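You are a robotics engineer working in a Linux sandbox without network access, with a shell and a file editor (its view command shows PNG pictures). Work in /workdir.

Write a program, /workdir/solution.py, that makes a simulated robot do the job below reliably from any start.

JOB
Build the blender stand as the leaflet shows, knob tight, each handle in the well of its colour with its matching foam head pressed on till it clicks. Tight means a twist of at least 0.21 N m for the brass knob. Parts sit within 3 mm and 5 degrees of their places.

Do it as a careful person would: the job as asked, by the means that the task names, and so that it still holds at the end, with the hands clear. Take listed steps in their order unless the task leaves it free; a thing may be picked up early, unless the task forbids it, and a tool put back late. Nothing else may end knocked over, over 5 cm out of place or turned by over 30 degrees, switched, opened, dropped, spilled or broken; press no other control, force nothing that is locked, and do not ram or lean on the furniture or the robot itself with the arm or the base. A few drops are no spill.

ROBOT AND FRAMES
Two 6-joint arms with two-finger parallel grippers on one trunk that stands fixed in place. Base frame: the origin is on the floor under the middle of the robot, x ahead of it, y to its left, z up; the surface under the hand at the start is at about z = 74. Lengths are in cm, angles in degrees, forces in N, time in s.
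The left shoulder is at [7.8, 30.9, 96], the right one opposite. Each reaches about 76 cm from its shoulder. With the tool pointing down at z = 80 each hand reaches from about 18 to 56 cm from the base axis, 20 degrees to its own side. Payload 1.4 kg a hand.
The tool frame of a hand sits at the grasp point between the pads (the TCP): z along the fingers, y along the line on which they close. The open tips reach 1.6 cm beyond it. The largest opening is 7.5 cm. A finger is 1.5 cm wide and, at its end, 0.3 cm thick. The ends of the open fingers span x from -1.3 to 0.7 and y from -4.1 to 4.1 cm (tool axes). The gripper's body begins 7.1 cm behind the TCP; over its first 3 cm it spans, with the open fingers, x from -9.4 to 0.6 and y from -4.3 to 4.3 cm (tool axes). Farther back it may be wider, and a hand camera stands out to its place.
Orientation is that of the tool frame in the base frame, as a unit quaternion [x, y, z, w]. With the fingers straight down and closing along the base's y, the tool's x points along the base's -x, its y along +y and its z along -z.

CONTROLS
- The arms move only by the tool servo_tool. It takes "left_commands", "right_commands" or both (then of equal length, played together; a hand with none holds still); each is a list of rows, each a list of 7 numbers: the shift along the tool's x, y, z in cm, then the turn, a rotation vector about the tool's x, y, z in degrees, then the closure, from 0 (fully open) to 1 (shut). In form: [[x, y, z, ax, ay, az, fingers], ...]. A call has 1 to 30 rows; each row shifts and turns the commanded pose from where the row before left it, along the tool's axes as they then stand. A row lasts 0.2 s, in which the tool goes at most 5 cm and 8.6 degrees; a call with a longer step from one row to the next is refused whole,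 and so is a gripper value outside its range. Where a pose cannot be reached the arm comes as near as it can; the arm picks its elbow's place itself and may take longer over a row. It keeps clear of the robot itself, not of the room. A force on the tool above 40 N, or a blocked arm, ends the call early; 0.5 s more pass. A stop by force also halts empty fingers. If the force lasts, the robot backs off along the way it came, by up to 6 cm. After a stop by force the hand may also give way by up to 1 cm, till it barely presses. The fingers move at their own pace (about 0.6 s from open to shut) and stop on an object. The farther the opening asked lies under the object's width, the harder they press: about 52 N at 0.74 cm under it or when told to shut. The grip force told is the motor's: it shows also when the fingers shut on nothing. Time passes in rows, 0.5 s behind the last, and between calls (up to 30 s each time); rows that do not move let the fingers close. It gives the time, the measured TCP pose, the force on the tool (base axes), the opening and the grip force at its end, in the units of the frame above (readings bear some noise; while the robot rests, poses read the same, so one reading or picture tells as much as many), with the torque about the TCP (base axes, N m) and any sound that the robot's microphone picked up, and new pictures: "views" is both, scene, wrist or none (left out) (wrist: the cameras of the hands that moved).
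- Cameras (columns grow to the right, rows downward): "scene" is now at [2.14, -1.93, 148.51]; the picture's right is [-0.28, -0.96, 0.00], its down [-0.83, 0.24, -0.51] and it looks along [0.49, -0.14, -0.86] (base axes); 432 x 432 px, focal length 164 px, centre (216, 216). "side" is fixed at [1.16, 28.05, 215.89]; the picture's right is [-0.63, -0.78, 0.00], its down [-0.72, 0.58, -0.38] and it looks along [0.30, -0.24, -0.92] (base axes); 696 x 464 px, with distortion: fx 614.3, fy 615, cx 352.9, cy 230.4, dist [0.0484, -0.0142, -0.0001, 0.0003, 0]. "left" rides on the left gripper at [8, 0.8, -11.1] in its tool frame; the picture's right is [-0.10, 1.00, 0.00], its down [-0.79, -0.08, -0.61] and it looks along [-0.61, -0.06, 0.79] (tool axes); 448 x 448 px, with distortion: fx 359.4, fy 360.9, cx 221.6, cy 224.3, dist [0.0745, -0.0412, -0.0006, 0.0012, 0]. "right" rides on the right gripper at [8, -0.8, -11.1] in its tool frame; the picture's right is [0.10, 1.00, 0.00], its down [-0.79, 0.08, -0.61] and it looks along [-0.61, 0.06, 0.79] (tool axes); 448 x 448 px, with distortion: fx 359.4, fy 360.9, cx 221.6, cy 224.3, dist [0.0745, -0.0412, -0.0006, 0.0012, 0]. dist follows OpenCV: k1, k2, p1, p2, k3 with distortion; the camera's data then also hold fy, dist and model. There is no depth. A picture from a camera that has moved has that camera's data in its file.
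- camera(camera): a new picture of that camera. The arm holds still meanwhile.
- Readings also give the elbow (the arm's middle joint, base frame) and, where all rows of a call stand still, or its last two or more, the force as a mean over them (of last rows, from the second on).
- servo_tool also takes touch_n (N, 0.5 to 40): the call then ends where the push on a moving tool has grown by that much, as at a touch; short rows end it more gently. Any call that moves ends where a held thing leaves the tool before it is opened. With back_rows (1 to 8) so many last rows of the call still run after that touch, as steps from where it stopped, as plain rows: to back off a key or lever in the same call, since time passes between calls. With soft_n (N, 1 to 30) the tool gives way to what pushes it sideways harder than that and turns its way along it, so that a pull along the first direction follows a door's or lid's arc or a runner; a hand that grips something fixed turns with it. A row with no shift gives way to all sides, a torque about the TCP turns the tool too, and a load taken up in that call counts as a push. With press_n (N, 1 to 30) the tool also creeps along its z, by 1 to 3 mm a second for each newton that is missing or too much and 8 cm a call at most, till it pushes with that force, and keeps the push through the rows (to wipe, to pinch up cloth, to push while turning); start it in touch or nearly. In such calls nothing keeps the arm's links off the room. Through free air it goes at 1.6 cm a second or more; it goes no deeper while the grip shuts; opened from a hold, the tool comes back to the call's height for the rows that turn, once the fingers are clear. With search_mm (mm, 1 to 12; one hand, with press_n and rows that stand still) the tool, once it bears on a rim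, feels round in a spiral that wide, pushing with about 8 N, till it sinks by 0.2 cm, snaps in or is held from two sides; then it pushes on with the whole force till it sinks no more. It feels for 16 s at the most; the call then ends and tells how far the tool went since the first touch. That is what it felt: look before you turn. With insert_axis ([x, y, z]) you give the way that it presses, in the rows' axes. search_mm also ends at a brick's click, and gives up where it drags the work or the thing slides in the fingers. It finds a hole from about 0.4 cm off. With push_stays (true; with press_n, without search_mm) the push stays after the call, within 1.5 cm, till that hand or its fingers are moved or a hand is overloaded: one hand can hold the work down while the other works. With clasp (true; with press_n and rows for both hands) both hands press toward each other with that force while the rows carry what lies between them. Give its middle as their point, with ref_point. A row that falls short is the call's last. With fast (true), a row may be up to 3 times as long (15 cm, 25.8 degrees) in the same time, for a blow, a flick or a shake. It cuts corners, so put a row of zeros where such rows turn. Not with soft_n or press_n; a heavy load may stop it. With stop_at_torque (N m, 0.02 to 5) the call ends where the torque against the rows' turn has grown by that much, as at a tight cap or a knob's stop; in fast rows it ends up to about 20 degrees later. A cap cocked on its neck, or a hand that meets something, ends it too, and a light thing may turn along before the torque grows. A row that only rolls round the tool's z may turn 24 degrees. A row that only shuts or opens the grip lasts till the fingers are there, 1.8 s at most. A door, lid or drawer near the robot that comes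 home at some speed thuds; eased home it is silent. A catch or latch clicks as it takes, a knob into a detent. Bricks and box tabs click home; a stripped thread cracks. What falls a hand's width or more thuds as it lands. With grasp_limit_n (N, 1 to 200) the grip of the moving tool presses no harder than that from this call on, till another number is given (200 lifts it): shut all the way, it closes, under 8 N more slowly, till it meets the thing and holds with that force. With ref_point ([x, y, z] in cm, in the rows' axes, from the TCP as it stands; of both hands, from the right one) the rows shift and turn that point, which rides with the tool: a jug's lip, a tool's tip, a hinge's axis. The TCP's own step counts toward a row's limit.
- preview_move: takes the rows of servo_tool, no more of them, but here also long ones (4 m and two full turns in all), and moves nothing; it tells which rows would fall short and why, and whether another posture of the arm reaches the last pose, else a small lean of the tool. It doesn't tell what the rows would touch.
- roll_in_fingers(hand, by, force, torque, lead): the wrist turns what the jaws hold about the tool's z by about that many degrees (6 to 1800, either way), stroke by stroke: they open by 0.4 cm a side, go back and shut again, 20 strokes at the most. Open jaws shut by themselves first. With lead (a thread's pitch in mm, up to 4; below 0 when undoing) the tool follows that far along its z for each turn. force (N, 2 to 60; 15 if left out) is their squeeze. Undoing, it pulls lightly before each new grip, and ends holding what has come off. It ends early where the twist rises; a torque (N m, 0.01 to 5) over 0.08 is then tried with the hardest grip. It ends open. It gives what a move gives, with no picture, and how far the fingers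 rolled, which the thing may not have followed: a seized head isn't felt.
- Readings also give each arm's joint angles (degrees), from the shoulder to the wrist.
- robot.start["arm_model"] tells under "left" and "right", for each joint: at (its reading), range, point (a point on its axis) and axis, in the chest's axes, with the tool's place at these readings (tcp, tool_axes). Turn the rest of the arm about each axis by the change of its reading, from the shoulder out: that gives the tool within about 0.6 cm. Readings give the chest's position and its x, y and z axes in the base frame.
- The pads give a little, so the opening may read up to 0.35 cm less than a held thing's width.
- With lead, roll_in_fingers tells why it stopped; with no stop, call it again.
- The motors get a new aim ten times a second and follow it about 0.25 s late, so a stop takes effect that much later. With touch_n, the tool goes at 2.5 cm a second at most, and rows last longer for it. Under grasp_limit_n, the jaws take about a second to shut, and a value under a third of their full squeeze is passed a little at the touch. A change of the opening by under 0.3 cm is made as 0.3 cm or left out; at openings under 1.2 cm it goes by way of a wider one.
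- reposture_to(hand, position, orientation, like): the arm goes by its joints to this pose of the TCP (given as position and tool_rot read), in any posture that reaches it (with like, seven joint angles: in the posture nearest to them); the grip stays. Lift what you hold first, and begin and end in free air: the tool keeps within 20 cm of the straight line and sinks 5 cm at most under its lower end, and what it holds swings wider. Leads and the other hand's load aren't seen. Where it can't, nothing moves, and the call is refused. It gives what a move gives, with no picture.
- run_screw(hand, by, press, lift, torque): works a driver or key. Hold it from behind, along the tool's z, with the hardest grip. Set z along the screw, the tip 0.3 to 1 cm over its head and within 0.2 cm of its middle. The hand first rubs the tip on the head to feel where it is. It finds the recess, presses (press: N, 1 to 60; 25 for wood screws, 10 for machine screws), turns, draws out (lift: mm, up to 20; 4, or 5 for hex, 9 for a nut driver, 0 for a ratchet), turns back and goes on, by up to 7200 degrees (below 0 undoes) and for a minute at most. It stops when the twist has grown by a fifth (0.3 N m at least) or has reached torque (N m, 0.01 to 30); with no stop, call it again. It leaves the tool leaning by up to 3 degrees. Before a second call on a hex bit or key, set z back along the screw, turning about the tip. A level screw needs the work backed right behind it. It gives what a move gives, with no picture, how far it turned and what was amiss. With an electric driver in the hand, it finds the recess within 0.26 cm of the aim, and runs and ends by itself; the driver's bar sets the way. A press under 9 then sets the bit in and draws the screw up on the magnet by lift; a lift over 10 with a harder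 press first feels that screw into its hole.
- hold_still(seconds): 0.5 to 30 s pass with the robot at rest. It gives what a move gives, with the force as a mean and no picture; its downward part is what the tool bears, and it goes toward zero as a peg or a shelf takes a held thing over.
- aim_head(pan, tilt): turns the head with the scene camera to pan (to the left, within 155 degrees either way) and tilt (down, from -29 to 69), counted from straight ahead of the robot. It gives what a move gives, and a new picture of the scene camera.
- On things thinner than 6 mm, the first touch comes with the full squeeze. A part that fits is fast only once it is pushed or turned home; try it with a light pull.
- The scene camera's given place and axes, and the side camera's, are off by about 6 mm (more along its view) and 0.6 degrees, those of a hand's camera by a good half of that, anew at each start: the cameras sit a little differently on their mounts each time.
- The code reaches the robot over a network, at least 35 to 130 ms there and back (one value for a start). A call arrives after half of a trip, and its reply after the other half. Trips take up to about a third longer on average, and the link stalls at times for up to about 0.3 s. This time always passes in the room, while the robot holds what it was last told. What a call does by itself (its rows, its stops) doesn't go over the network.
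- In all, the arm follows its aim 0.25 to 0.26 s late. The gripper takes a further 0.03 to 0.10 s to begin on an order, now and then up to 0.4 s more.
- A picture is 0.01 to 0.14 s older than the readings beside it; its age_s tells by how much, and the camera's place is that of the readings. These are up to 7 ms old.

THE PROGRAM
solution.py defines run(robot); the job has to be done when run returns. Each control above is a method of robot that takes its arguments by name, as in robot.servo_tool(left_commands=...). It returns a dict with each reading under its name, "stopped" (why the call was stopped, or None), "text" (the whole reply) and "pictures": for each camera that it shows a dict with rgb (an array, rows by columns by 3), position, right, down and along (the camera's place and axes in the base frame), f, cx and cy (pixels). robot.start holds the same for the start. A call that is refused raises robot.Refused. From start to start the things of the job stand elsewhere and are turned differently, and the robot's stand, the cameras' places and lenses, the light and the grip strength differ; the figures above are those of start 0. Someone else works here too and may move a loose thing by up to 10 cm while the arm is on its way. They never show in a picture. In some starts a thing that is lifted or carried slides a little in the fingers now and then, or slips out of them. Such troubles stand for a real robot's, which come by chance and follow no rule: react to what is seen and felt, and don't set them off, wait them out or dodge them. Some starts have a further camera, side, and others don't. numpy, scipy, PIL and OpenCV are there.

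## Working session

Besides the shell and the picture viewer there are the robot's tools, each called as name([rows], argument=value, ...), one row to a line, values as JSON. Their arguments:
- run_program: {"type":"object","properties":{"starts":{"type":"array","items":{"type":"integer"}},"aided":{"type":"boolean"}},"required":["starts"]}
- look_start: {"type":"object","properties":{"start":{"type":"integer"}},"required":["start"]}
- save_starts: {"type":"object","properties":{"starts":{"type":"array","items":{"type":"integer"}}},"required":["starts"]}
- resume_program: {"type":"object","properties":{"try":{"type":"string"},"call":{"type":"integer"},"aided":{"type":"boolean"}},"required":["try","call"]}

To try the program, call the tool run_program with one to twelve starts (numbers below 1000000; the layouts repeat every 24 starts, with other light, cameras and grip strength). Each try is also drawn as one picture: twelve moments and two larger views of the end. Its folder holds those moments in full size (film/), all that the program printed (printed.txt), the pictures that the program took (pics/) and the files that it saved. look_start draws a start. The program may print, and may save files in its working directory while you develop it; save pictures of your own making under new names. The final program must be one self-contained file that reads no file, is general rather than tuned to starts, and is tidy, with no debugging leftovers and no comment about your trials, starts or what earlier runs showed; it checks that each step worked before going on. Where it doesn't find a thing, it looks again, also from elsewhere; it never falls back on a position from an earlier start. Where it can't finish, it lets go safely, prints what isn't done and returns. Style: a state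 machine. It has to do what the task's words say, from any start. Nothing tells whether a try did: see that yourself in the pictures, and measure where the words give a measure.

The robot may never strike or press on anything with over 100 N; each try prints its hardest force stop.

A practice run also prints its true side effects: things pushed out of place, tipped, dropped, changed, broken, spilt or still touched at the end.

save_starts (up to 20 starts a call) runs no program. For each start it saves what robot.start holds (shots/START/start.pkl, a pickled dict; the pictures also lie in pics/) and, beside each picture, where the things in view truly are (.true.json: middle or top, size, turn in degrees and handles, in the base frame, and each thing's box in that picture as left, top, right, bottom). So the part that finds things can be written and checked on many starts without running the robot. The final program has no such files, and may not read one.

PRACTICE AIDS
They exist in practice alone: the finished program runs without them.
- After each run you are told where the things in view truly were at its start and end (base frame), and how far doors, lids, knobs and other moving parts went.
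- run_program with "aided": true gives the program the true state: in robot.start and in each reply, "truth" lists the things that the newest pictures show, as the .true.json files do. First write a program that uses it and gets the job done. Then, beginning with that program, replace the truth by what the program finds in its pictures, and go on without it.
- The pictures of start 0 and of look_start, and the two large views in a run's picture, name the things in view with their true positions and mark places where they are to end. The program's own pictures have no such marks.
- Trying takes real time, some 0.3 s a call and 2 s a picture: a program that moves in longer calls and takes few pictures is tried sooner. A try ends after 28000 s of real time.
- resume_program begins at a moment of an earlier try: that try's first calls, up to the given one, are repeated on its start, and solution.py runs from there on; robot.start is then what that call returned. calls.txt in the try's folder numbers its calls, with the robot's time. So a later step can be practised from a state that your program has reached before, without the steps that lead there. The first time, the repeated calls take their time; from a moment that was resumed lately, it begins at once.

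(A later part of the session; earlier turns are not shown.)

```bash
cd /workdir; cat src/d_hand.py src/e_parts.py src/f_bench.py
```

```text
# ---------------------------------------------------------------------------------------------- the hand

OPEN = 7.5
PAD, FINGERTIP = 1.1 * Z, 1.6 * Z  # parts are held by the first of these points
PAD_TO_RAIL = 6.7
FINGER_SECTIONS = ((1.6, -0.55, 0.3), (-1.05, -2.9, 1.0), (-3.2, -4.9, 1.9), (-4.7, -9.8, 3.0), (-6.0, -9.8, 3.0))
FINGERS = {side: Shape([Piece([(x, side * y, z) for z, heel, thick in sections for x in (heel, 0.65) for y in (0, thick)])
                        for sections in (FINGER_SECTIONS[:3], FINGER_SECTIONS[2:])]) for side in (1, -1)}
RAIL = Shape([block((-9.4, -4.5, -8.0), (0.65, 4.5, -5.6))])
BACK_OF_HAND = Shape([block((-7.4, -3, -20), (-1.4, 3, -8)), block((-1.4, -1, -12.3), (7.5, 1, -11.1)),
                      block((7, -2, -13.3), (10.1, 2, -10.3))])
FINGER_BALLS = np.array([(x, y, z, r) for z, y, r, xs in (
    (1.4, 0.2, 0.25, (-0.4, 0.45)), (0.3, 0.35, 0.38, (-1.4, -0.5, 0.3)), (-1.0, 0.55, 0.55, (-2.4, -1.2, 0.1)),
    (-2.6, 0.95, 0.9, (-3.7, -2.0, -0.3)), (-4.8, 1.5, 1.35, (-8.6, -6.6, -4.6, -2.6, -0.6))) for x in xs])
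HAND_BALLS = np.array([(x, y, -7.0, 1.3) for x in (-8.4, -5.8, -3.2, -0.6) for y in (-3.3, -1.1, 1.1, 3.3)]
                      + [(-4.4, 0, z, 3.1) for z in (-11, -14.5, -18)] + [(x, 0, -11.7, 1.2) for x in (0, 2, 4, 6)]
                      + [(8.55, y, -11.8, 2.2) for y in (-0.85, 0.85)])


def hand_shapes(tool, gap, whole=True):
    """The shapes of a hand with their poses; its own camera sees only the front part."""
    fingers = [(shape, tool @ pose(side * gap / 2 * Y)) for side, shape in FINGERS.items()]
    return fingers + [(RAIL, tool)] + [(BACK_OF_HAND, tool)] * whole


def hand_balls(gap):
    """Balls (x, y, z, radius) that fill the hand, in its tool frame."""
    finger = FINGER_BALLS + [0, gap / 2, 0, 0]
    return np.vstack([finger, finger * [1, -1, 1, 1], HAND_BALLS])


# ---------------------------------------------------------------------------------------------- the parts

STEPS = ("spacer", "disc", "sleeve", "knob", "handle", "head")
WELL_RING, WELL_DEPTH, POST_TOP, STUD_TOP, COLLAR_TOP, PIN_TOP = 6.2, 0.45, 9.85, 10.95, 7.8, 8.45


def well(colour):
    return about(Z, 45 * COLOURS.index(colour)) @ X * WELL_RING


def petal(colour):
    """The edge of a well's coloured field, where it is clear of the plate's rim."""
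    edge = math.degrees(math.asin(0.3 / 1.74))
    inner, outer = np.linspace(90 + edge, 270 - edge, 8), np.array([-90 - edge, -78, -56, 56, 78, 90 + edge])
    outward = about(Z, np.r_[inner, outer, 90 + edge, -90 - edge]) @ X
    points = (np.r_[[WELL_RING] * 8, [7.94] * 6, 7.07, 7.07][:, None] * X
              + np.r_[[1.2] * 8, [1.5] * 6, 1.35, 1.35][:, None] * outward)
    spin = about(Z, heading(well(colour)))
    return Curve(points @ spin.T, outward @ spin.T, Z, colour, 0.9)


def bore(height, facing):
    """The mouth of a square bore."""
    outward = np.repeat(ring(-1.0, 0.0, 4), 6, 0)
    along = np.tile(np.linspace(-0.38, 0.38, 6), 4)[:, None] * np.cross(Z, outward)
    return Curve(height * Z - 0.52 * outward + along, outward, facing * Z, "bright", 0.9)


def handle_shape(colour):
    return Shape([lathed([(0.55, 0), (0.68, 0.15), (0.68, 5.5)], colour),
                  lathed([(0.68, 5.5), (1.26, 6.3), (1.26, 7.68), (1.16, COLLAR_TOP)], colour),
                  lathed([(0.36, COLLAR_TOP), (0.36, PIN_TOP - 0.33), (0.27, PIN_TOP - 0.12), (0.08, PIN_TOP)], "trim", 12)],
                 sheen=0.35)


def head_shape(colour):
    dome = [(1.4, 0.5), (1.4, 0.95), (1.31, 1.35), (1.1, 1.73), (0.78, 2.04), (0.38, 2.24), (0.01, 2.3)]
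    band = Curve(ring(1.43, 0.55, 48), ring(0.6, -0.8, 48), ring(0.8, 0.6, 48), colour, 0.9)
    return Shape([lathed(dome, colour, 24), lathed([(1.44, 0), (1.44, 0.55)], "trim")],
                 [band, circle(1.38, 0, colour, 32, facing=-1), circle(0.42, 0, "bright", 16, hole=True, facing=-1)])


PLATE = Shape([lathed([(9.5, -1.8), (9.5, 0)])],
              [petal(c) for c in COLOURS] + [circle(0.75, 0, c, 10, well(c), hole=True) for c in COLOURS]
              + [circle(9.5, 0, "bright", 80)])
FIELDS = {c: Shape([Piece(np.vstack([petal(c).points, petal(c).points - 0.1 * Z, unit(well(c)) * 9.5]))]) for c in COLOURS}
POST = Shape([Piece([(x * half, y * half, z) for half, z in ((0.5, 0), (0.5, POST_TOP - 0.35), (0.35, POST_TOP))
                     for x in (-1, 1) for y in (-1, 1)], "white"),
              lathed([(0.25, POST_TOP), (0.25, STUD_TOP)], "white", 12)])
SPACER = Shape([lathed([(1.4, 0), (1.4, 3.4)], "wood")], [bore(3.4, 1), bore(0, -1)])
SLEEVE = Shape([lathed([(1.1, 0), (1.1, 4.0)], "white")], [bore(4.0, 1), bore(0, -1)])
KNOB = Shape([lathed([(1.48, 0.4), (1.48, 1.55), (1.2, 2.0)], "shining brass"), lathed([(1.0, 0), (1.0, 0.4)])],
             [circle(1.2, 2.0, "shining brass", 48, contrast=0)], sheen=0.5)
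DISC = Shape([lathed([(7.5, 0), (7.5, 0.6)], "wood", 72), lathed([(1.6, 0.6), (1.6, 2.4)], "wood")],
             [bore(2.4, 1)] + [circle(0.75, 0.6, "bright", 14, well(c), hole=True) for c in COLOURS])


def petals_seen(view, plate):
    """The camera's pose mended so that the coloured fields near the plate's rough pose fall on the plate."""
    spots, pixels = [], []
    for colour in COLOURS:
        spot = apply(plate, unit(well(colour)) * 7.65)
        guess = view.project(spot)
        size = np.linalg.norm(view.project(spot + view.pose[:3, 0]) - guess)
        _, _, stats, middles = cv2.connectedComponentsWithStats((view.mask(colour) > 127).astype(np.uint8))
        misses = np.linalg.norm(middles[1:] - guess, axis=1) + 1e3 * (stats[1:, 4] < size ** 2)
        if len(misses) and misses.min() < 2 * size:
            spots.append(unit(well(colour)) * 7.65)
            pixels.append(middles[1 + misses.argmin()])
    if len(spots) < 4:
        return plate

    def misses(step):
        return np.r_[(view.project(apply(nudged(plate, step), spots)) - pixels).ravel() / 2, step / [2, 2, 2, 4, 4, 6]]

    return nudged(plate, least_squares(misses, np.zeros(6), loss="cauchy").x)


class Part:
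    """A loose part, round about its z axis.

    Its profile runs from the middle of its foot to that of its top: radius, height, and whether the stretch up to
    there is of its material. It is taken at the height grip, and may be set down by lean from upright. Its seat is
    given in the plate's frame; from entry above that it may touch its mates, the things it goes onto.
    """

    def __init__(self, name, material, shape, profile, grip, lean, seat, entry, mates, square=False):
        self.name, self.material, self.shape, self.profile = name, material, shape, np.array(profile, float)
        self.grip, self.lean, self.seat, self.entry, self.mates, self.square = grip, lean, seat, entry, mates, square
        self.kind = name.split()[-1]
        self.step = STEPS.index(self.kind)
        self.radius, self.height = self.profile[:, :2].max(0)
        self.width = 2 * self.radius_at(grip)
        self.pose, self.last_seen, self.keyed = None, None, not square
        self.seated = self.fast = False  # seen in its seat; screwed or snapped on, so that it must not be lifted
        stations = []
        for low, high in zip(self.profile, self.profile[1:]):
            side = (high - low)[:2]
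            count = math.ceil(np.linalg.norm(side) / max(1.3, self.radius / 2))
            for share in (np.arange(count) + 0.5) / count:
                r, z = low[:2] + side * share
                stations.append((r, z, *unit([side[1], -side[0]]), r * np.linalg.norm(side) / count, high[2]))
        self.stations = np.array(stations)

    @property
    def middle(self):
        return apply(self.pose, self.height / 2 * Z)

    @property
    def outline(self):
        """Its shape without what depends on its spin."""
        return Shape(self.shape.pieces) if self.square else self.shape

    @property
    def known_shape(self):
        return self.shape if self.keyed else self.outline

    @property
    def reversible(self):
        return self.name in ("spacer", "sleeve")

    def lose(self):
        """It is no longer where it was."""
        if self.pose is not None:
            self.pose, self.last_seen = None, self.middle

    def fills(self, gap):
        """Whether fingers that are shut to a gap may be holding it."""
        return self.width - (1.5 if self.kind == "head" else 0.8) < gap < self.width + 0.4

    def radius_at(self, height):
        return np.interp(height, self.profile[1:-1, 1], self.profile[1:-1, 0])

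    def depth(self, axes):
        """How far its lowest point lies under the middle of its foot when its axis points that way."""
        rise = np.asarray(axes)[..., 2:]
        return (self.profile[:, 0] * np.sqrt(np.maximum(1 - rise ** 2, 0)) - self.profile[:, 1] * rise).max(-1)

    def stances(self):
        """Its pose, and the same end for end if that makes no odds."""
        return [self.pose] + [self.pose @ pose(self.height * Z, about(X, 180))] * self.reversible

    def drop(self, dip):
        """How far above its seat the post's tip stops a hand whose fingers dip so much (their z in the base frame)."""
        above = STUD_TOP + 0.5 - self.seat[2] - self.grip - (PAD_TO_RAIL / np.maximum(-dip, 0.1))
        return np.maximum(above, 0) * self.square

    def balls(self, place):
        """Balls (x, y, z, radius) that cover it."""
        if self.name == "disc":
            balls = np.insert(np.vstack([ring(6.5, 0.3, 24), ring(4, 0.3, 12), [[0, 0, 1]]]), 3, 1.2, axis=1)
        else:
            heights = np.linspace(0.7, self.height - 0.7, math.ceil(self.height))
            balls = np.c_[heights[:, None] * Z, self.radius_at(heights)]
        return np.c_[apply(place, balls[:, :3]), balls[:, 3]]


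def tube(radius, height):
    return [(0, 0, 0), (0.58, 0, 0), (radius, 0, 1), (radius, height, 1), (0.58, height, 1), (0, height, 0)]


def all_parts():
    """The loose parts, in the leaflet's order."""
    disc = [(0, 0, 1), (7.5, 0, 1), (7.5, 0.6, 1), (1.6, 0.601, 1), (1.6, 2.4, 1), (0, 2.4, 1)]
    knob = [(0, 0, 1), (1.48, 0, 1), (1.48, 1.95, 1), (0, 1.95, 1)]
    handle = [(0, 0, 1), (0.68, 0, 1), (0.68, 5.5, 1), (1.25, 6.3, 1), (1.25, 7.8, 1), (0.4, 7.8, 1), (0, PIN_TOP, 0)]
    head = [(0, 0, 0), (0.45, 0, 0), (1.44, 0, 1), (1.42, 0.55, 0), (1.38, 1.1, 1), (1.1, 1.73, 1), (0.55, 2.18, 1), (0, 2.3, 1)]
    parts = [Part("spacer", "wood", SPACER, tube(1.4, 3.4), 2.3, 15, 0 * Z, STUD_TOP, ("post",), True),
             Part("disc", "wood", DISC, disc, 1.85, 0, 3.4 * Z, STUD_TOP - 3.4, ("post",), True),
             Part("sleeve", "white", SLEEVE, tube(1.1, 4.0), 2.6, 10, 5.8 * Z, STUD_TOP - 5.8, ("post",), True),
             Part("knob", "brass", KNOB, knob, 1.1, 25, 9.8 * Z, STUD_TOP - 9.8, ("post", "sleeve"))]
    parts += [Part(f"{c} handle", c, handle_shape(c), handle, 6.9, 0, well(c) - WELL_DEPTH * Z, 4 + WELL_DEPTH, ())
              for c in COLOURS]
    parts += [Part(f"{c} head", c, head_shape(c), head, 0.9, 25, well(c) + (COLLAR_TOP - WELL_DEPTH) * Z,
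                   PIN_TOP - COLLAR_TOP, (f"{c} handle",)) for c in COLOURS]
    return {part.name: part for part in parts}


# ---------------------------------------------------------------------------------------------- the bench

MAP_LOW, MAP_HIGH, MAP_STEP = np.array([-30.0, -56.0]), np.array([30.0, 56.0]), 0.4
RACK_TOP, CLOTH_TOP, UNKNOWN_TOP = 77.0, 79.0, 86.0
RACK_HALF = np.array([1.6, 10.3])
RACK = Shape([block((*-RACK_HALF, MAT_TOP - RACK_TOP), (*RACK_HALF, 0))])
BAR_FRONT, BAR_TOP = 16.5, 85.5  # the robot's own front bar
BAR = Shape([block((0, -45, TABLE_TOP), (BAR_FRONT, 45, BAR_TOP))])


def layers(views, points, kind):
    """A mask at some points as each picture has it, and whether that picture shows them."""
    pixels = [view.project(points) for view in views]
    return (np.array([sample(view.mask(kind), p) for view, p in zip(views, pixels)]),
            np.array([sample(view.free, p) > 0.99 for view, p in zip(views, pixels)]))


def agreed(views, points, kind):
    values, shown = layers(views, points, kind)
    return (values * shown).sum(0) / (shown.sum(0) + 0.2)


class Bench:
    """What stands on the table. Its maps lie in the frame in which the plate was first seen."""

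    def __init__(self, plate):
        self.frame, self.plate, self.parts = plate, plate, all_parts()
        self.mat = np.array([[-22.0, -34.0], [12.0, 34.0]])
        self.leaflet = plate @ pose([13, 0, TABLE_TOP - PLATE_TOP], about(Y, 28))
        self.clutter, self.racks = [(UNKNOWN_TOP, np.zeros(self.level(0).shape[:2]))], []

    def seat(self, part):
        return self.plate @ pose(part.seat)

    def move_stand(self, plate):
        """The plate has slid on the mat, with all that is on it."""
        for part in self.parts.values():
            if part.pose is not None and self.over_seat(part, part.pose):
                part.pose = plate @ inverse(self.plate) @ part.pose
        self.plate = plate

    def level(self, height):
        return apply(self.frame, level_grid(MAP_LOW, MAP_HIGH, height - self.frame[2, 3], MAP_STEP))

    def local(self, points):
        return apply(inverse(self.frame), points)

    def within_mat(self, points):
        """How far inside the mat's edge points lie."""
        p = self.local(points)[..., :2]
        return np.minimum(p - self.mat[0], self.mat[1] - p).min(-1)

    def floor(self, points, reach=0.0):
        """The height of what is under some points, or within a reach of them: the stand, the mat or the table."""
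        out = np.linalg.norm(np.asarray(points)[..., :2] - self.plate[:2, 3], axis=-1) - reach
        return np.select([(out < 7.5) & self.parts["disc"].seated, out < 9.5, self.within_mat(points) > -reach],
                         [DISC_TOP, PLATE_TOP, MAT_TOP], TABLE_TOP)

    def over_seat(self, part, place):
        """Whether a part at a pose stands in or on its seat, though maybe not all the way down."""
        miss = apply(inverse(self.seat(part)), apply(place, part.height / 2 * Z))
        return np.hypot(*miss[:2]) < 0.9 and slope_of(place) < 15 and miss[2] > 0

    def find_mat(self, views):
        light = ramp(agreed(views, self.level(MAT_TOP), "bright"), 0.3, 0.55)
        middle = np.rint(-MAP_LOW / MAP_STEP).astype(int)
        self.mat = np.zeros((2, 2))
        for axis, band in enumerate((light[:, middle[1] - 65:middle[1] + 65].T, light[middle[0] - 40:middle[0] + 25])):
            rise = np.convolve(band.mean(0), [1, 2, 2, 0, -2, -2, -1], "same")[3:-3]
            places = MAP_LOW[axis] + MAP_STEP * (np.arange(len(rise)) + 3)
            self.mat[:, axis] = places[(rise * (places < -10.5)).argmin()], places[(rise * (places > 10.5)).argmax()]

    def find_leaflet(self, views):
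        """The leaning sheet behind the mat is the plane on which the pictures agree about its drawings."""
        across, up = np.meshgrid(np.arange(-36, 36, 0.4), np.arange(1, 17, 0.4))
        sheet = np.stack([0 * up, across, up], -1)

        def place(x):
            return self.frame @ pose([x[0], 0, TABLE_TOP - self.frame[2, 3]], about(Z, x[2]) @ about(Y, x[1]))

        def discord(x):
            values, shown = layers(views, apply(place(x), sheet[:, 50:-50]), "drawing")
            mean = (values * shown).sum(0) / np.maximum(shown.sum(0), 1)
            return ((values - mean) ** 2 * shown).sum() / max((values ** 2 * shown).sum(), 1e-6)

        x = min(([self.mat[1, 0] + gap, 28, yaw] for gap in range(1, 12) for yaw in (-8, 0, 8)), key=discord)
        x = minimize(discord, x, method="Nelder-Mead",
                     options={"initial_simplex": x + np.r_[np.zeros((1, 3)), np.diag([0.6, 3, 3])], "xatol": 0.1}).x
        drawn = (agreed(views, apply(place(x), sheet), "drawing") > 0.4).sum(0)
        spread = np.cumsum(drawn) / max(drawn.sum(), 1)
        ends = across[0, np.searchsorted(spread, [0.03, 0.97]).clip(0, len(spread) - 1)]
        self.leaflet = place(x) @ pose(ends.mean() * Y)

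    def find_racks(self, views):
        """The two racks are the bars of wood that stand out most from the mat."""
        points, self.racks = self.level(RACK_TOP), []
        wood = agreed(views, points - 0.2 * Z, "wood") * agreed(views, points - 0.2 * Z, "bright")
        fill = (cv2.blur(wood, (51, 7)) - cv2.blur(wood, (51, 21))) * (self.within_mat(points) > 2)
        while len(self.racks) < 2 and fill.max() > 0.08:
            row, column = np.unravel_index(fill.argmax(), fill.shape)
            self.racks.append((RACK, pose(points[row, column], self.frame[:3, :3])))
            log("rack", self.local(points[row, column]), fill.max())  # dev
            fill[max(row - 9, 0):row + 10] = 0

    def find_cloth(self, views):
        """The cloth is a wide patch of colour beside the mat that belongs to no part."""
        points = self.level(76.5)
        taken = (agreed(views, points, "drawing") > 0.6) & (self.within_mat(points) < 0)
        taken &= (self.local(points)[..., 0] > self.mat[0, 0]) & (self.to_leaflet(points) > 1)
        for x, y, radius, _ in self.columns():
            taken &= np.hypot(points[..., 0] - x, points[..., 1] - y) > radius + 0.8
        taken = cv2.morphologyEx(taken.astype(np.uint8), cv2.MORPH_CLOSE, np.ones((3, 3), np.uint8))
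        taken = cv2.morphologyEx(taken, cv2.MORPH_OPEN, np.ones((13, 13), np.uint8))
        self.clutter = [(CLOTH_TOP, cv2.distanceTransform(1 - taken, cv2.DIST_L2, 5) * MAP_STEP - 0.4)]

    def oddness(self, view):
        """How much each pixel is colourless, and yet unlike the mat or the table that should be seen there."""
        pixels = np.indices(view.size[::-1] // 4)[::-1].reshape(2, -1).T * 4 + 1.5
        inward = self.within_mat(view.on_level(pixels, MAT_TOP)).reshape(view.size[::-1] // 4)
        inward = cv2.resize(inward, view.free.shape[::-1])
        _, saturation, raw = view.hsv()
        value = cv2.morphologyEx(raw, cv2.MORPH_CLOSE, np.ones((3, 3), np.uint8))
        odd = np.zeros_like(value)
        for region in (inward > 0.4, inward < -0.8):
            region = region & (view.free > 0)
            if region.any():
                usual = cv2.medianBlur(np.where(region, value, np.median(value[region])).clip(1, 255).astype(np.uint8), 51)
                odd += region * ramp(abs(np.log((value + 50) / (usual + 50.0))), 0.05, 0.25)
        return as_bytes(odd * ramp(saturation * raw, 35, 20))

    def to_leaflet(self, points):
        p = apply(inverse(self.leaflet), points)
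        outside = np.stack([-p[..., 0], abs(p[..., 1]) - 22, p[..., 2] - 31], -1)
        return np.linalg.norm(np.maximum(outside, 0), axis=-1) + np.minimum(outside.max(-1), 0)

    def allow_for(self, part):
        """A part may lean on the leaflet, but can't lie within it."""
        self.leaflet = self.leaflet @ pose(np.clip(part.width / 2 - self.to_leaflet(part.middle), 0, 2) * X)

    def columns(self, skip=()):
        """Upright columns (x, y, radius, top) that cover the stand and the parts."""
        x, y, z = self.plate[:3, 3]
        out = [(x, y, 9.5, z)] + [(x, y, 0.7, z + 9.9), (x, y, 0.3, z + 11)] * ("post" not in skip)
        for part in self.parts.values():
            if part.pose is None or part.name in skip:
                continue
            slope = math.sqrt(max(1 - part.pose[2, 2] ** 2, 0))
            if part.name == "disc":
                rings = [(7.5, 0.6), (1.6, 2.4)]
            elif slope * part.height < 0.7:
                rings = [(part.radius, part.height if part.pose[2, 2] > 0 else 0)]
            else:
                rings = [(part.radius_at(h), h) for h in np.linspace(0.4, part.height - 0.6, math.ceil(part.height))]
            for radius, height in rings:
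                x, y, z = apply(part.pose, height * Z)
                out.append((x, y, radius, z + radius * slope))
        return np.array(out)

    def clearance(self, centres, radii, skip=(), floor=True):
        """For each set of balls the least room they have from everything on the table, seen from above."""
        room = self.to_leaflet(centres)
        if floor:
            height = centres[..., 2] - np.where(self.within_mat(centres) > -0.5, MAT_TOP, TABLE_TOP)
            room = np.minimum(room, height + np.maximum(radii / 2, 0.5))
        cells = np.clip((self.local(centres)[..., :2] - MAP_LOW) / MAP_STEP + 0.5, 0, (MAP_HIGH - MAP_LOW) / MAP_STEP - 1)
        things = [(field[cells[..., 0].astype(int), cells[..., 1].astype(int)], top) for top, field in self.clutter]
        things += [(from_edge(*np.moveaxis(abs(apply(inverse(place), centres)[..., :2]) - RACK_HALF, -1, 0)), RACK_TOP)
                   for _, place in self.racks]
        low, high = centres.reshape(-1, 3).min(0) - 7, centres.reshape(-1, 3).max(0) + 7
        things += [(np.hypot(centres[..., 0] - x, centres[..., 1] - y) - radius, top)
                   for x, y, radius, top in self.columns(skip)
                   if top > low[2] and low[0] - radius < x < high[0] + radius and low[1] - radius < y < high[1] + radius]
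        for aside, top in things:
            room = np.minimum(room, from_edge(aside, centres[..., 2] - top))
        return (room - radii).min(-1)

    def hiders(self, skip=()):
        return [(POST, self.plate)] * ("post" not in skip) + [(PLATE, self.plate), (BAR, pose())] + self.racks + [
            (part.shape, part.pose) for part in self.parts.values() if part.pose is not None and part.name not in skip]
```

```bash
cd /workdir; cat src/g_find.py src/g_measure.py
```

```text
# ---------------------------------------------------------------------------------------------- finding the parts

SURE = 0.72  # a likeness that leaves no doubt


def dot(a, b):
    return (a * b).sum(-1, keepdims=True)


def rim_of(part, feet, axes, sight, side):
    """Points round the outline of a part at each of many poses, and the outward directions there."""
    angles = np.radians(np.arange(15, 360, 30))[:, None]
    outward = np.cos(angles) * side + np.sin(angles) * np.cross(sight, side)
    radial = unit(outward - dot(outward, axes) * axes)
    corner = (dot(outward, axes) * part.profile[:, 1] + dot(outward, radial) * part.profile[:, 0]).argmax(-1)
    rim = feet + axes * part.profile[corner, 1:2] + radial * part.profile[corner, :1]
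    walls = part.stations[(part.stations[:, 2] > 0.9) & (part.stations[:, 0] > part.radius / 3)]
    for sign in (1, -1):
        rim = np.concatenate([rim, feet + axes * walls[:, 1:2] + sign * side * walls[:, :1]], 1)
        outward = np.concatenate([outward, sign * side + 0 * walls[:, :1]], 1)
    return rim, outward


def likeness_in(view, part, feet, axes):
    """How well a picture shows a part at each of many poses, and how much of it is in view there.

    A coloured part has to fill its outline and no more. The white one is told by its edges and its shading.
    """
    feet, axes, white = feet[:, None], axes[:, None], part.material == "white"
    sight = unit(feet + axes * part.height / 2 - view.eye)
    side = unit(np.cross(axes, sight) + 1e-6)
    rim, outward = rim_of(part, feet, axes, sight, side)
    gap = 0.2 if white else 0.25 + part.radius / 30
    outside = view.project(rim + gap * outward)
    shown = sample(view.free, outside)
    count = 12 if white else 6
    r, z, across, along, area, coloured = np.repeat(part.stations, count, 0).T[..., None]
    angles = np.tile(np.arange(0.5, count) * 2 * np.pi / count, len(part.stations))[:, None]
    radial = np.cos(angles) * side + np.sin(angles) * np.cross(axes, side)
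    normals, pixels = radial * across + axes * along, view.project(feet + axes * z + radial * r * (1 if white else 0.85))
    weight = (np.maximum(-dot(normals, sight), 0) * area)[..., 0] * sample(view.free, pixels)

    def mean(values, weights=weight):
        return (values * weights).sum(1) / (weights.sum(1) + 1e-6)

    mask = view.mask(part.material)
    if white:
        value = view.mask("value")
        step = np.log((sample(value, view.project(rim - gap * outward)) + 0.08) / (sample(value, outside) + 0.08))
        seen, lit = 255 * sample(value, pixels), (0.6 + 0.4 * normals[..., 2]) * coloured[:, 0]
        bright, seen, lit = mean(seen), seen - mean(seen)[:, None], lit - mean(lit)[:, None]
        shading = mean(seen * lit) / np.sqrt((mean(seen ** 2) + (0.08 * bright) ** 2) * mean(lit ** 2) + 1e-6)
        score = (0.6 * shading + 0.5 * mean(np.tanh(abs(step) / 0.15), shown)) * mean(sample(mask, pixels))
        return score * ramp(bright, 50, 80), shown.mean(1)
    seen = sample(mask, pixels)
    behind_wood = sample(view.mask("wood"), pixels) * (1 - seen) * (part.kind == "handle")
    body = mean(1 - abs(seen - coloured[:, 0]), weight * (1 - 0.75 * behind_wood)) * ramp(mean(seen), 0, 0.2)
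    return body * (1 - mean(sample(mask, outside), shown)), shown.mean(1)


def likeness(views, part, feet, axes):
    """The same over several pictures; a near one counts more."""
    total, weights = 0, 1e-3
    for view in views:
        score, shown = likeness_in(view, part, feet, axes)
        weight = ramp(shown, 0.4, 1) * 30 / np.linalg.norm(feet - view.eye, axis=1)
        total, weights = total + score * weight, weights + weight
    return total / (weights + 0.12)


def on_bore(view, part, place):
    """A part's pose shifted onto the mouth of its bore in a picture, and how dark that is against all of its rim."""
    height = part.height * (apply(inverse(place), view.eye)[2] > 0)
    shifts = level_grid((-0.5, -0.5), (0.51, 0.51), 0, 0.05).reshape(-1, 1, 3)
    light = np.array([sample(view.mask("bright"), view.project(apply(place, ring(radius, height, 16) + shifts)))
                      for radius in (0.3, 0.5, 0.72, 0.9)])
    best = (light[2:] - light[:2]).sum((0, 2)).argmax()
    return place @ pose(shifts[best, 0]), 1 - light[0, best].mean() / (np.sort(light[2:, best].max(0))[1] + 1e-6)


def bore_seen(views, part, place):
    """Whether some pictures show the mouth of a part's bore."""
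    middle = apply(place, part.height / 2 * Z)
    darks = [on_bore(view, part, place)[1] for view in views if abs(unit(view.eye - middle) @ place[:3, 2]) > 0.5]
    log("  bore", darks)  # dev
    return max(darks, default=0) > 0.15


def best_views(views, point, count):
    """The nearest pictures that show a point."""
    showing = [view for view in views if sample(view.free, view.project(point[None])) > 0.99]
    return sorted(showing, key=lambda view: np.linalg.norm(view.eye - point))[:count]


def seeds(bench, views, part, near=None):
    """Spots where the pictures agree on a part's material, just above the table or at its top if it stands."""
    spots = []
    for height in (0.9, part.height - 0.8) if part.height > 3 else (0.9,):
        points = bench.level(0)
        points[..., 2] = np.maximum(bench.floor(points), MAT_TOP) + height
        allowed = (bench.local(points)[..., 0] > bench.mat[0, 0] - 5) & (bench.to_leaflet(points) > -0.5)
        if near is not None:
            allowed &= np.linalg.norm(points[..., :2] - near[:2], axis=-1) < 14
        field = agreed(views, points, "odd" if part.material == "white" else part.material)
        size = max(0.5, part.radius / 2) / MAP_STEP
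        field = (cv2.GaussianBlur(field, (0, 0), size) - 0.8 * cv2.GaussianBlur(field, (0, 0), 3.5 * size)) * allowed
        peaks = (field >= cv2.dilate(field, np.ones((7, 7)))) & (field > 0.04)
        spots += list(points[peaks][np.argsort(-field[peaks])[:12 if part.material in ("white", "wood") else 6]])
    return spots


def rest(bench, part, middles, axes):
    """The feet of a part that rests on what is under given middles."""
    feet = middles - axes * part.height / 2
    feet[:, 2] = bench.floor(middles) + part.depth(axes)
    return feet


def polish(bench, views, part, foot, axis, spread):
    """A random search near a pose: spread gives its steps along the table, upward, and of the axis."""
    rng = np.random.default_rng(0)
    middle = foot + axis * part.height / 2
    for scale in (1, 0.7, 0.45, 0.3):
        noise = rng.normal(size=(120, 6)) * np.array(spread)[[0, 0, 1, 2, 2, 2]] * scale
        noise[0] = 0
        middles, axes = middle + noise[:, :3], unit(axis + noise[:, 3:])
        feet = middles - axes * part.height / 2
        feet[:, 2] = np.maximum(feet[:, 2], bench.floor(middles, -1.5) + part.depth(axes) - 0.15)
        feet[:, 2] = np.minimum(feet[:, 2], bench.floor(middles, 1.5) + part.depth(axes) + 0.15)
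        scores = likeness(views, part, feet, axes)
        best = scores.argmax()
        middle, axis = feet[best] + axes[best] * part.height / 2, axes[best]
    return scores[best], feet[best], axis


def search_at(bench, views, part, seed, slopes):
    """The likeliest pose of a part through a spot, with its axis at one of some slopes from upright."""
    views = best_views(views, seed, 5)
    axes = np.vstack([about(Z, np.arange(0, 360, 20 if 0 < slope < 180 else 360)) @ about(Y, slope) @ Z
                      for slope in slopes])
    offsets = level_grid((-0.8, -0.8), (0.9, 0.9), 0, 0.4 if len(axes) < 5 else 0.8).reshape(-1, 3)
    slides = np.arange(-3, 3.1, 1.5) if part.height > 6 and len(axes) > 5 else np.zeros(1)
    a, o, s = np.indices((len(axes), len(offsets), len(slides))).reshape(3, -1)
    feet = rest(bench, part, seed + offsets[o] + axes[a] * slides[s, None], axes[a])
    scores = likeness(views, part, feet, axes[a]) + np.zeros(len(a))
    best = scores.argmax()
    if scores[best] < 0.25:
        return scores[best], feet[best], axes[a[best]]
    return polish(bench, views, part, feet[best], axes[a[best]], (0.3, 0.25, 0.15 * (len(axes) > 1)))


def slopes_of(part):
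    """The slopes from upright at which a part may come to rest."""
    return [] if part.name == "disc" else [45, 90] if part.reversible or part.height > 6 else [45, 90, 135, 180]


def search(bench, views, part, near=None):
    """The likeliest poses of a part in some pictures, as (score, pose), the best first."""
    def weighed(found, doubt):
        _, foot, axis = found
        place, middle = pose(foot, swing(Z, axis)), foot + axis * part.height / 2
        score = np.sum(likeness(best_views(views, middle, 6), part, foot[None], axis[None]))
        room = bench.clearance(middle[None, None], min(part.radius, 0.6), (part.name,), False)
        return score - doubt - 0.3 * (room[0] < -0.3), place

    spots = seeds(bench, views, part, near)
    found = [weighed(search_at(bench, views, part, seed, [0]), 0) for seed in spots]
    if slopes_of(part) and max([score for score, _ in found] + [0]) < SURE:
        found += [weighed(search_at(bench, views, part, seed, slopes_of(part)), 0.04) for seed in spots
                  if seed[2] < bench.floor(seed) + 2]
    return sorted(found, key=lambda option: -option[0])


def unexplained(bench, views, part):
    """The pictures without the other things that might hide a part or pass for it."""
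    others = [(other.shape, other.pose) for other in bench.parts.values() if other is not part
                            and other.pose is not None and part.material in (other.material, "white")]
    if part.material != "white":
        field = [(FIELDS[part.material], bench.plate)] if part.material in FIELDS and not bench.parts["disc"].seated else []
        return [view.without(others + field) for view in views]
    clean = [view.without(others + bench.racks + [(PLATE, bench.plate), (POST, bench.plate)]) for view in views]
    for view, whole in zip(clean, views):
        view.masks["odd"], disc = bench.oddness(view), bench.parts["disc"]
        if disc.seated:  # white shows well on its wood
            face = whole.without([(POST, bench.plate)]).free & ~whole.without([(DISC, disc.pose)]).free
            view.free, view.masks["odd"] = view.free | face, np.where(face, view.mask("white"), view.masks["odd"])
    return clean


def take_stock(bench, views):
    """Maps the table and finds all parts on it: first the tall ones and those that leave no doubt."""
    bench.find_mat(views)
    bench.find_leaflet(views)
    bench.find_racks(views)
    bench.clutter = []
    parts = sorted(bench.parts.values(), key=lambda part: (part.name == "sleeve", -max(part.height, 2 * part.radius)))
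    for least in (SURE, 0.2):
        for part in parts:
            if part.pose is None:
                found = search(bench, unexplained(bench, views, part), part)
                if found and found[0][0] > least:
                    part.pose = found[0][1]
                    log("found", part.name, found[0][0], part.middle, slope_of(part.pose))  # dev
            if part.name in ("disc", "spacer"):
                bench.find_cloth(views)


# ---------------------------------------------------------------------------------------------- measuring

UNANCHORED = 4.0  # pixels that a picture may be off if only the arm's joints tell where it was taken


def sights_of(bench, views, part):
    return [(view, view.hands + bench.hiders((part.name,))) for view in views]


def darkness(view, place, radii, height, order):
    """The pattern of dark spots that repeats so often round an axis: its phase is order times their angle."""
    points = np.array([ring(radius, height, 96) for radius in radii])
    pixels = view.project(apply(place, points))
    shown = sample(view.free, pixels) > 0.99
    values = sample(view.mask("bright"), pixels)
    values = (values[shown].mean() - values) * shown if shown.any() else 0 * values
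    return (values * np.exp(1j * order * np.arctan2(points[..., 1], points[..., 0]))).mean()


def keyed(bench, part, place, views):
    """An upright part's pose spun so that its x axis is square to its bore, or to the post if that fills the bore."""
    def pattern(radii, height, order):
        return sum(darkness(view, on_bore(view, part, place)[0], radii, height, order) * view.pose[2, 2] ** 4 for view in views)

    if bench.over_seat(part, place) and place[2, 3] < bench.plate[2, 3] + POST_TOP - 0.7:
        spin = heading(bench.plate[:3, 0]) - heading(place[:3, 0])
    else:
        spin = math.degrees(np.angle(-pattern((0.56, 0.6, 0.64), part.height, 4))) / 4
    if part.name == "disc":
        spin += wrap(math.degrees(np.angle(pattern((6.0, 6.2, 6.4), 0.6, 8))) / 8 - spin, 45)
    return place @ pose(rotation=about(Z, spin))


def measure(bench, views, part, rough):
    """Fits a loose part to close pictures from its rough pose."""
    sights, shape, place = sights_of(bench, views, part), part.outline, rough
    for spans in ((8, 5, 3), (3, 2)):
        pivot = nudged(place, np.r_[part.height / 2 * Z, 0, 0, 0])
        place = (found := fit(sights, shape, place, pivot, [0.4, 0.4, 0.4, 12, 12, 0.01], spans, 1.0)).pose
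    if part.reversible and place[2, 2] < 0:
        place = place @ pose(part.height * Z, about(X, 180))
    floor = bench.floor(place[:3, 3])
    if slope_of(place) < (2 if part.name == "disc" else 12) and abs(place[2, 3] - floor) < 0.7:
        upright = pose(np.r_[apply(place, part.height / 2 * Z)[:2], floor])
        standing = fit(sights, shape, upright, upright, [0.3, 0.3, 0.15, 0.05, 0.05, 0.01], (5, 3, 2), 1.0,
                       np.r_[(place[2, 3] - floor) * Z, 0, 0, 0])
        if standing.share > 0.9 * found.share:
            place, found = standing.pose, standing
    if part.square and slope_of(place) < 25:
        place = keyed(bench, part, place, views)
        place = fit(sights, part.shape, place, place, [0.05, 0.05, 0.03, 0.1, 0.1, 4], (2.5, 2), 1.0).pose
    return found._replace(pose=place)


def stand_in(bench, views, extra, whole=False):
    """The sights of the stand in some pictures, and its shape: the plate and what is keyed to its post, or the whole."""
    stand, others = PLATE + POST, list(extra)
    for part in bench.parts.values():
        if part.seated and (part.square or whole):
            stand += part.shape.placed(inverse(bench.plate) @ part.pose)
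        elif part.pose is not None:
            others.append((part.shape, part.pose))
    return [(view, view.hands + others) for view in views], stand


def follow_stand(bench, views, extra):
    """Notes it if some pictures show that the stand has slid or turned."""
    def seen_near(plate):
        sights, stand = stand_in(bench, views, extra)
        return refit(sights, stand, plate, plate, [0.5, 0.5, 0.01, 0.01, 0.01, 3], 2.5)

    for _ in range(3):
        found = seen_near(bench.plate)
        if found.share < 0.55:
            spots = [spot_plate(view, bench.plate[:2, 3] - 12, bench.plate[:2, 3] + 12) for view in views]
            others = [seen_near(plate) for plate, score in spots if score > 2]
            log("  stand sought", found.share, found.count, [score for _, score in spots], [[f.share, f.count, step_to(bench.plate, f.pose)] for f in others])  # dev
            found = max([found] + [other for other in others if other.share > 0.55], key=lambda option: option.count)
        step = step_to(bench.plate, found.pose) * [1, 1, 0, 0, 0, 1]
        if found.share < 0.45 or found.spread[5, 5] > 0.4 ** 2 or np.hypot(*step[:2]) < 0.3 and abs(step[5]) < 1:
            return
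        log("  stand moved", step, found.share, found.count)  # dev
        bench.move_stand(nudged(bench.plate, step))


def anchor(sight, shape, place, target, least):
    """Mends a camera's pose by a shape, if it sees so many points of it; gives the pixels that it may still be off."""
    found = refit([sight], shape, place, pose(target), [0.2, 0.2, 0.2, 0.4, 0.4, 0.5])
    if found.share < 0.35 or found.count < least:
        return UNANCHORED
    sight[0].pose = place @ inverse(found.pose) @ sight[0].pose
    return 0.1


def track(bench, views, part, start, pivot, sigma, reach, slack=0.05):
    """Fits a part near a pose. If too little of it is found there, its colour is sought within a wider reach."""
    sights, rng = sights_of(bench, views, part), np.random.default_rng(0)
    found = refit(sights, part.known_shape, start, pivot, sigma, slack)
    for _ in range(2 * (found.share < 0.72)):
        best = np.zeros(6)
        for scale, count in ((1, 1500), (0.4, 400), (0.2, 200)):
            steps = best + scale * rng.uniform(-1, 1, (count, 6))
            places = pivot @ pose(steps[:, :3] * reach[:3], turn(steps[:, 3:] * reach[3:])) @ inverse(pivot) @ start
            scores = likeness(views, part, places[:, :3, 3], places[:, :3, 2]) - 0.05 * np.linalg.norm(steps, axis=1)
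            best = steps[scores.argmax()]
        other = fit(sights, part.known_shape, start, pivot, np.maximum(np.divide(reach, 3), sigma), (8, 5, 3, 2), slack,
                    best * reach)
        log("  sought", step_to(start, other.pose), other.share, other.count, "was", found.share, found.count, scores.max())  # dev
        if other.share > 0.6 and other.count > 1.12 * found.count:
            found = other
    return found


def measure_held(bench, arm, views, sigma, slack=0.05):
    """Notes how a part lies in a hand; sigma is along the tool's axes, at the pads."""
    part, held = arm.load
    found = track(bench, views, part, arm.tool @ held, arm.tool @ pose(PAD), sigma, [1.6, 0.2, 1.6, 20, 40, 20], slack)
    if found.share < 0.4:
        show("held", views, part.shape, found.pose)  # dev
        raise Trouble(f"the {part.name} isn't in the hand as it should be")
    if not (part.square and part.keyed):  # its spin can't be seen
        was = (arm.tool @ held)[:3, :3]
        found = found._replace(pose=pose(found.pose[:3, 3], swing(was[:, 2], found.pose[:3, 2]) @ was))
    arm.load = Load(part, inverse(arm.tool) @ found.pose)
    return found


def confirm(bench, views, slack, part):
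    """Whether anchored pictures show a part in its seat."""
    loose = 0.15 if part.kind in ("handle", "head") else 0.03
    found = refit(sights_of(bench, views, part), part.shape, part.pose, pose(apply(part.pose, part.grip * Z)),
                  [loose, loose, 0.3, 10 * loose, 10 * loose, 2], slack)
    miss = apply(found.pose, part.height / 2 * Z) - apply(bench.seat(part), part.height / 2 * Z)
    log("check", part.name, miss, "slope", slope_of(found.pose), "yaw", wrap(heading(found.pose[:3, 0]) - heading(bench.plate[:3, 0]), 90), "share", found.share, found.count, "sz", found.spread[2, 2] ** 0.5, slack)  # dev
    show("check", views, part.shape, found.pose)  # dev
    if found.share < 0.45 or found.spread[2, 2] > 0.08 ** 2:
        return False
    if abs(miss[2]) > 0.28 or np.hypot(*miss[:2]) > 0.3 + 3 * loose or slope_of(found.pose) > 6:
        return False
    part.pose = found.pose if part.kind in ("disc", "handle", "head") else part.pose
    return True
```

```bash
cd /workdir; cat src/h_arm.py
```

```text
# ---------------------------------------------------------------------------------------------- the arms

PLAY = np.array([0.04, 0.25, 0.1, 0.5, 0.42, 0.5])  # how far friction keeps each joint behind its aim
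BACKLASH = np.array([0.11, 0, 0, 0, 0, 0])  # how far a link trails its motor; the arm's weight takes it up but in the yaw
TAKE_UP = np.array([10, 2, 2, 2, 2, 2])  # how briskly the aim takes up both when a joint turns back
STIFFNESS = np.array([400, 400, 400, 20, 20, 20])  # N m per radian
LIGHT_GRIP, FULL_GRIP = 15, 200
LINK = 5.0  # the radius of the forearm and the wrist
Load = namedtuple("Load", "part pose")  # a part in a hand, with its pose in the tool's frame


class Trouble(Exception):
    """A step did not work."""


class Stopped(Trouble):
    """The robot ended a move early."""


class Arm:
    """One arm: what it is told, what it reads, and what the calibration adds to its readings."""

    def __init__(self, hand, start):
        self.hand, self.kinematics = hand, Kinematics(hand, start["arm_model"][hand])
        self.offsets, self.sag, self.gain = np.zeros(6), np.zeros(6), np.ones(3)
        self.closure, self.load = 0.0, None
        self.claims = []  # joint angles that it is about to take, and that the other arm has to keep clear of
        self.read, self.lag = np.zeros(6), np.zeros(6)
        self.note(start)
        self.forget_aim()
        self.told_mount = inverse(self.kinematics.forward(self.read)) @ View(start["pictures"][hand]).pose
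        self.mount = self.told_mount

    def note(self, reply):
        def reading(name):
            return np.array(reply[f"{self.hand}_{name}"], float)

        read = self.kinematics.sharpened(self.kinematics.from_reading(reading("joint angles")), reading("position"),
                                         Rotation.from_quat(reading("tool_rot")).as_matrix())
        self.read, self.lag = read, np.clip(self.lag + read - self.read, -BACKLASH, BACKLASH)
        self.posture, self.gap = reading("joint angles"), float(reading("finger_gap"))
        self.force = reading("mean force" if f"{self.hand}_mean force" in reply else "wrist_force")
        self.torque = reading("ft_torque")

    def forget_aim(self):
        """At the start and after a stop the robot aims at about where it is."""
        self.aim, self.wanted, self.lead, self.adrift = self.read, self.read - self.lag, self.lag, True

    def aims_for(self, angles):
        """What to aim at for the joints to come to some angles, one set after the other."""
        aims = []
        for wanted in angles - self.offsets + self.sag:
            self.lead = np.clip(self.lead + TAKE_UP * (wanted - self.wanted), -PLAY - BACKLASH, PLAY + BACKLASH)
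            self.wanted = wanted
            aims.append(wanted + self.lead)
        return aims

    @property
    def angles(self):
        return self.read - self.lag + self.offsets

    @property
    def tool(self):
        return self.kinematics.forward(self.angles)

    def outward(self, point):
        """The level direction from the shoulder to a point."""
        return unit((point - self.kinematics.root) * [1, 1, 0])

    def shapes(self, whole=True):
        return hand_shapes(self.tool, self.gap, whole)

    def body(self, angles):
        """The middles and radii of balls that cover the hand, its load, and the arm up to its elbow."""
        tools, joints, _ = self.kinematics.chain(angles)
        elbow, bend, wrist = np.moveaxis(joints[..., 2:5, :], -2, 0)
        links = np.stack([elbow + (bend - elbow) * share for share in np.linspace(0, 1, 6)] + [wrist], -2)
        balls = self.balls()
        return np.concatenate([apply(tools, balls[:, :3]), links], -2), np.r_[balls[:, 3], [LINK] * 7]

    def own_room(self, angles, balls):
        """The room that balls in the tool's frame and the wrist have from the robot's front bar and the shoulder."""
        tools, joints, _ = self.kinematics.chain(angles)
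        x, y, z = np.moveaxis(np.concatenate([apply(tools, balls[:, :3]), joints[..., 3:5, :]], -2), -1, 0)
        post = np.hypot(x - self.kinematics.root[0], y - self.kinematics.root[1])
        room = np.minimum(from_edge(x - BAR_FRONT, z - BAR_TOP), from_edge(post - 7, z - 100)) - np.r_[balls[:, 3], 2.2, 2.2]
        return np.minimum(room.min(-1), (angles[..., 1] + 45) / 3)

    def balls(self):
        """Balls that cover the hand and its load, in the tool's frame."""
        balls = hand_balls(self.gap)
        return balls if self.load is None else np.vstack([balls, self.load.part.balls(self.load.pose)])

    def angles_for(self, goal, tip=PAD):
        return self.kinematics.nearest(goal[None], tip)[0][0]

    def line(self, start, goal):
        """Joint angles along a straight line of the tool, and their least margin."""
        step = step_to(start, goal)
        count = math.ceil(max(np.linalg.norm(step[:3]) / 1.5, np.linalg.norm(step[3:]) / 4, 1))
        shares = np.arange(count + 1)[:, None] / count
        angles, margins = self.kinematics.nearest(start @ pose(shares * step[:3], turn(shares * step[3:])), PAD)
        return angles, margins.min()

    def spread(self, knots, shift, angle):
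        """Joint angles along a way through knots, so that the tool goes in even steps of at most that size."""
        shares = np.linspace(0, len(knots) - 1, 8 * len(knots) + 24)
        dense = np.transpose([np.interp(shares, np.arange(len(knots)), joint) for joint in np.transpose(knots)])
        tools = self.kinematics.forward(dense)
        steps = inverse(tools[:-1]) @ tools[1:]
        way = np.cumsum(np.r_[0, np.maximum(np.linalg.norm(steps[:, :3, 3], axis=1) / shift,
                                            np.linalg.norm(turn_of(steps[:, :3, :3]), axis=1) / angle) + 1e-9])
        stops = np.linspace(0, way[-1], math.ceil(way[-1]) + 1)
        return np.transpose([np.interp(stops, way, joint) for joint in dense.T])

    def push(self, force, angles):
        """How far the aim has to lie beyond some joint angles for the pads to push straight down with a force."""
        levers = np.degrees(self.kinematics.slopes(angles, PAD)[1][2]) / 100
        return np.degrees(-force * levers / STIFFNESS)

    def learn(self, goal, tip, share):
        """Allows for a share of what the tool misses of a pose. The big joints make up for a wrist that sticks."""
        change = self.angles_for(goal, tip) - self.angles
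        change[3:] -= np.clip(change[3:], -0.15, 0.15)
        tool, slopes = self.kinematics.slopes(self.angles + change, tip)
        change[:3] += np.linalg.solve(slopes[:3, :3], apply(goal, tip) - apply(tool, tip))
        self.sag = np.clip(self.sag + share * np.clip(change, -2, 2), -6, 6)


def rows_between(a, b):
    """Steps from one pose to another that are short enough for a row each."""
    step = step_to(a, b)
    count = math.ceil(max(np.linalg.norm(step[:3]) / 4.5, np.linalg.norm(step[3:]) / 8, 1))
    poses = [nudged(a, step * k / count) for k in range(count + 1)]
    return [step_to(start, end) for start, end in zip(poses, poses[1:])]


class Rig:
    """The robot's two arms and their cameras."""

    def __init__(self, robot):
        self.robot, self.arms = robot, [Arm(hand, robot.start) for hand in HANDS]
        self.head = None  # the foam head that is being worked on, to which a snap or a pop belongs

    def other(self, arm):
        return self.arms[1 - self.arms.index(arm)]

    def call(self, **arguments):
        try:
            reply = self.robot.servo_tool(**arguments)
        except self.robot.Refused as refusal:
            raise Trouble(f"a move was refused ({refusal})") from refusal
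        for arm in self.arms:
            arm.note(reply)
        snap, pop = reply["text"].rfind("snap"), reply["text"].rfind("pop")
        if self.head is not None and snap != pop:
            self.head.fast = snap > pop
        return reply

    def fix_aim(self, arm):
        """Rows are steps from the robot's aim, so it has to be known exactly: sets it to where the arm is."""
        tool = arm.kinematics.forward(arm.read)
        try:
            reply = self.robot.reposture_to(hand=arm.hand, position=tool[:3, 3].tolist(), like=arm.posture.tolist(),
                                            orientation=Rotation.from_matrix(tool[:3, :3]).as_quat().tolist())
        except self.robot.Refused:
            log("  aim not fixed")  # dev
            return
        arm.aim, arm.adrift = arm.read, bool(reply["stopped"])
        arm.note(reply)

    def play(self, arm, aims, rest=2, **options):
        """Takes an arm's aim through some joint angles, a row for each, and rests there for some rows."""
        if arm.adrift:
            self.fix_aim(arm)
        poses = arm.kinematics.forward([arm.aim, *aims] + [aims[-1]] * rest)
        rows = [[*map(float, step), arm.closure] for a, b in zip(poses, poses[1:]) for step in rows_between(a, b)]
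        for first in range(0, len(rows), 30):
            reply = self.call(**{f"{arm.hand}_commands": rows[first:first + 30]}, **options)
            if reply["stopped"]:
                arm.forget_aim()
                raise Stopped(f"the {arm.hand} arm was stopped ({reply['stopped']})")
            if "out of reach" in reply["text"]:
                arm.forget_aim()
                raise Trouble(f"the {arm.hand} arm fell short")
        arm.aim = aims[-1]

    def follow(self, arm, knots, pace=3.0, rest=2):
        """Moves through free air along knots of joint angles, at so many cm a row."""
        self.play(arm, arm.aims_for(arm.spread([arm.angles, *knots], pace, min(2.3 * pace, 6.5))[1:]), rest)
        if rest > 1:
            arm.learn(arm.kinematics.forward(knots[-1]), PAD, 0.6)

    def straight(self, arm, goal, pace=1.5, rest=2):
        angles, margin = arm.line(arm.tool, goal)
        if margin < -2:
            raise Trouble(f"the {arm.hand} arm can't follow a straight line")
        self.follow(arm, angles[1:], pace, rest)

    def steer(self, arm, goal, tip=PAD, learn=0.3):
        """One short step to a pose. A share of what the tip misses of it is allowed for in the next."""
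        aim, = arm.aims_for(arm.angles_for(goal, tip)[None])
        self.play(arm, arm.spread([arm.aim, aim], 0.6, 3)[1:])
        arm.learn(goal, tip, learn)

    def settle(self, arm, goal):
        """Steers in free air till the pads are at a pose."""
        for _ in range(5):
            if np.linalg.norm(apply(arm.tool, PAD) - apply(goal, PAD)) < 0.25:
                return
            self.steer(arm, goal, learn=0.5)
        raise Trouble(f"the {arm.hand} hand doesn't get where it should")

    def grip(self, arm, opening, force=FULL_GRIP, rows=3):
        arm.closure = float(np.clip(1 - opening / OPEN, 0, 1))
        self.play(arm, [arm.aim], rows, grasp_limit_n=force)

    def pictures(self, *arms):
        rows = {f"{arm.hand}_commands": [[0, 0, 0, 0, 0, 0, arm.closure]] for arm in arms}
        pictures = self.call(views="wrist", **rows)["pictures"]
        return [pictures[arm.hand] for arm in arms]

    def look(self, *arms):
        """What some hands' cameras see now, with what the hands themselves hide."""
        views = []
        for arm, picture in zip(arms, self.pictures(*arms)):
            views.append(View(picture, arm.gain))
            views[-1].pose = arm.tool @ arm.mount
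        for arm, view in zip(arms, views):
            view.hands = arm.shapes(False) + self.other(arm).shapes()
            view.cover(view.hands)
        return views


# ---------------------------------------------------------------------------------------------- calibration

Shot = namedtuple("Shot", "arm read gap picture")


def sight_plate(shot, rough):
    """The camera's pose as seen from the plate in one picture and the weights of its six errors, or None."""
    view = View(shot.picture, shot.arm.gain)
    plate, score = spot_plate(view, rough[:2, 3] - 7, rough[:2, 3] + 7)
    if score < 3.5:
        return None
    plate = petals_seen(view, plate)
    hand = hand_shapes(shot.arm.kinematics.forward(shot.read), shot.gap, False)
    found = fit([(view, [(POST, plate)] + hand)], PLATE, plate, plate, [2, 2, 2, 5, 5, 5])
    if found.share < 0.6 or found.count < 120:
        return None
    seen, lever = inverse(found.pose) @ view.pose, np.eye(6)
    lever[:3, 3:] = np.radians(np.cross(np.eye(3), seen[:3, 3]))
    spread = found.spread + lever @ np.diag(np.repeat([0.05, 0.12], 3) ** 2) @ lever.T
    return seen, np.linalg.inv(np.linalg.cholesky(spread))


def calibrate(arms, sightings, rough):
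    """Sets the joints' offsets and the cameras' mounts so that all sightings agree on the plate's pose; gives that."""
    start = np.r_[rough[:3, 3], heading(rough[:3, 0]), np.zeros(24)]
    sigma = np.r_[5, 5, 0.05, 10, np.tile([2] * 6 + [0.25] * 3 + [0.3] * 3, 2)]

    def misses(x):
        back, errors, out = inverse(pose(x[:3], about(Z, x[3]))), x[4:].reshape(2, 2, 6), [(x - start) / sigma]
        for shot, seen, weights in sightings:
            offsets, slip = errors[arms.index(shot.arm)]
            camera = shot.arm.kinematics.forward(shot.read + offsets) @ nudged(shot.arm.told_mount, slip)
            out.append(weights @ step_to(pose(), back @ camera @ inverse(seen)))
        return np.concatenate(out)

    x = least_squares(misses, least_squares(misses, start).x, loss="soft_l1", f_scale=2.5).x
    plate = pose(x[:3], about(Z, x[3]))
    for arm, (offsets, slip) in zip(arms, x[4:].reshape(2, 2, 6)):
        arm.offsets, arm.mount = offsets, nudged(arm.told_mount, slip)
        views = [view_of(shot) for shot, _, _ in sightings if shot.arm is arm]
        whites = [view.colours(pixels)[sample(view.free, pixels) > 0.99]
                  for view in views for pixels in [view.project(apply(plate, ring(3.5, 0, 24)))]]
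        arm.gain = arm.gain * 200 / np.median(np.vstack(whites), 0)
    return plate


def view_of(shot):
    view, tool = View(shot.picture, shot.arm.gain), shot.arm.kinematics.forward(shot.read + shot.arm.offsets)
    view.pose, view.hands = tool @ shot.arm.mount, hand_shapes(tool, shot.gap, False)
    view.cover(view.hands)
    return view
```

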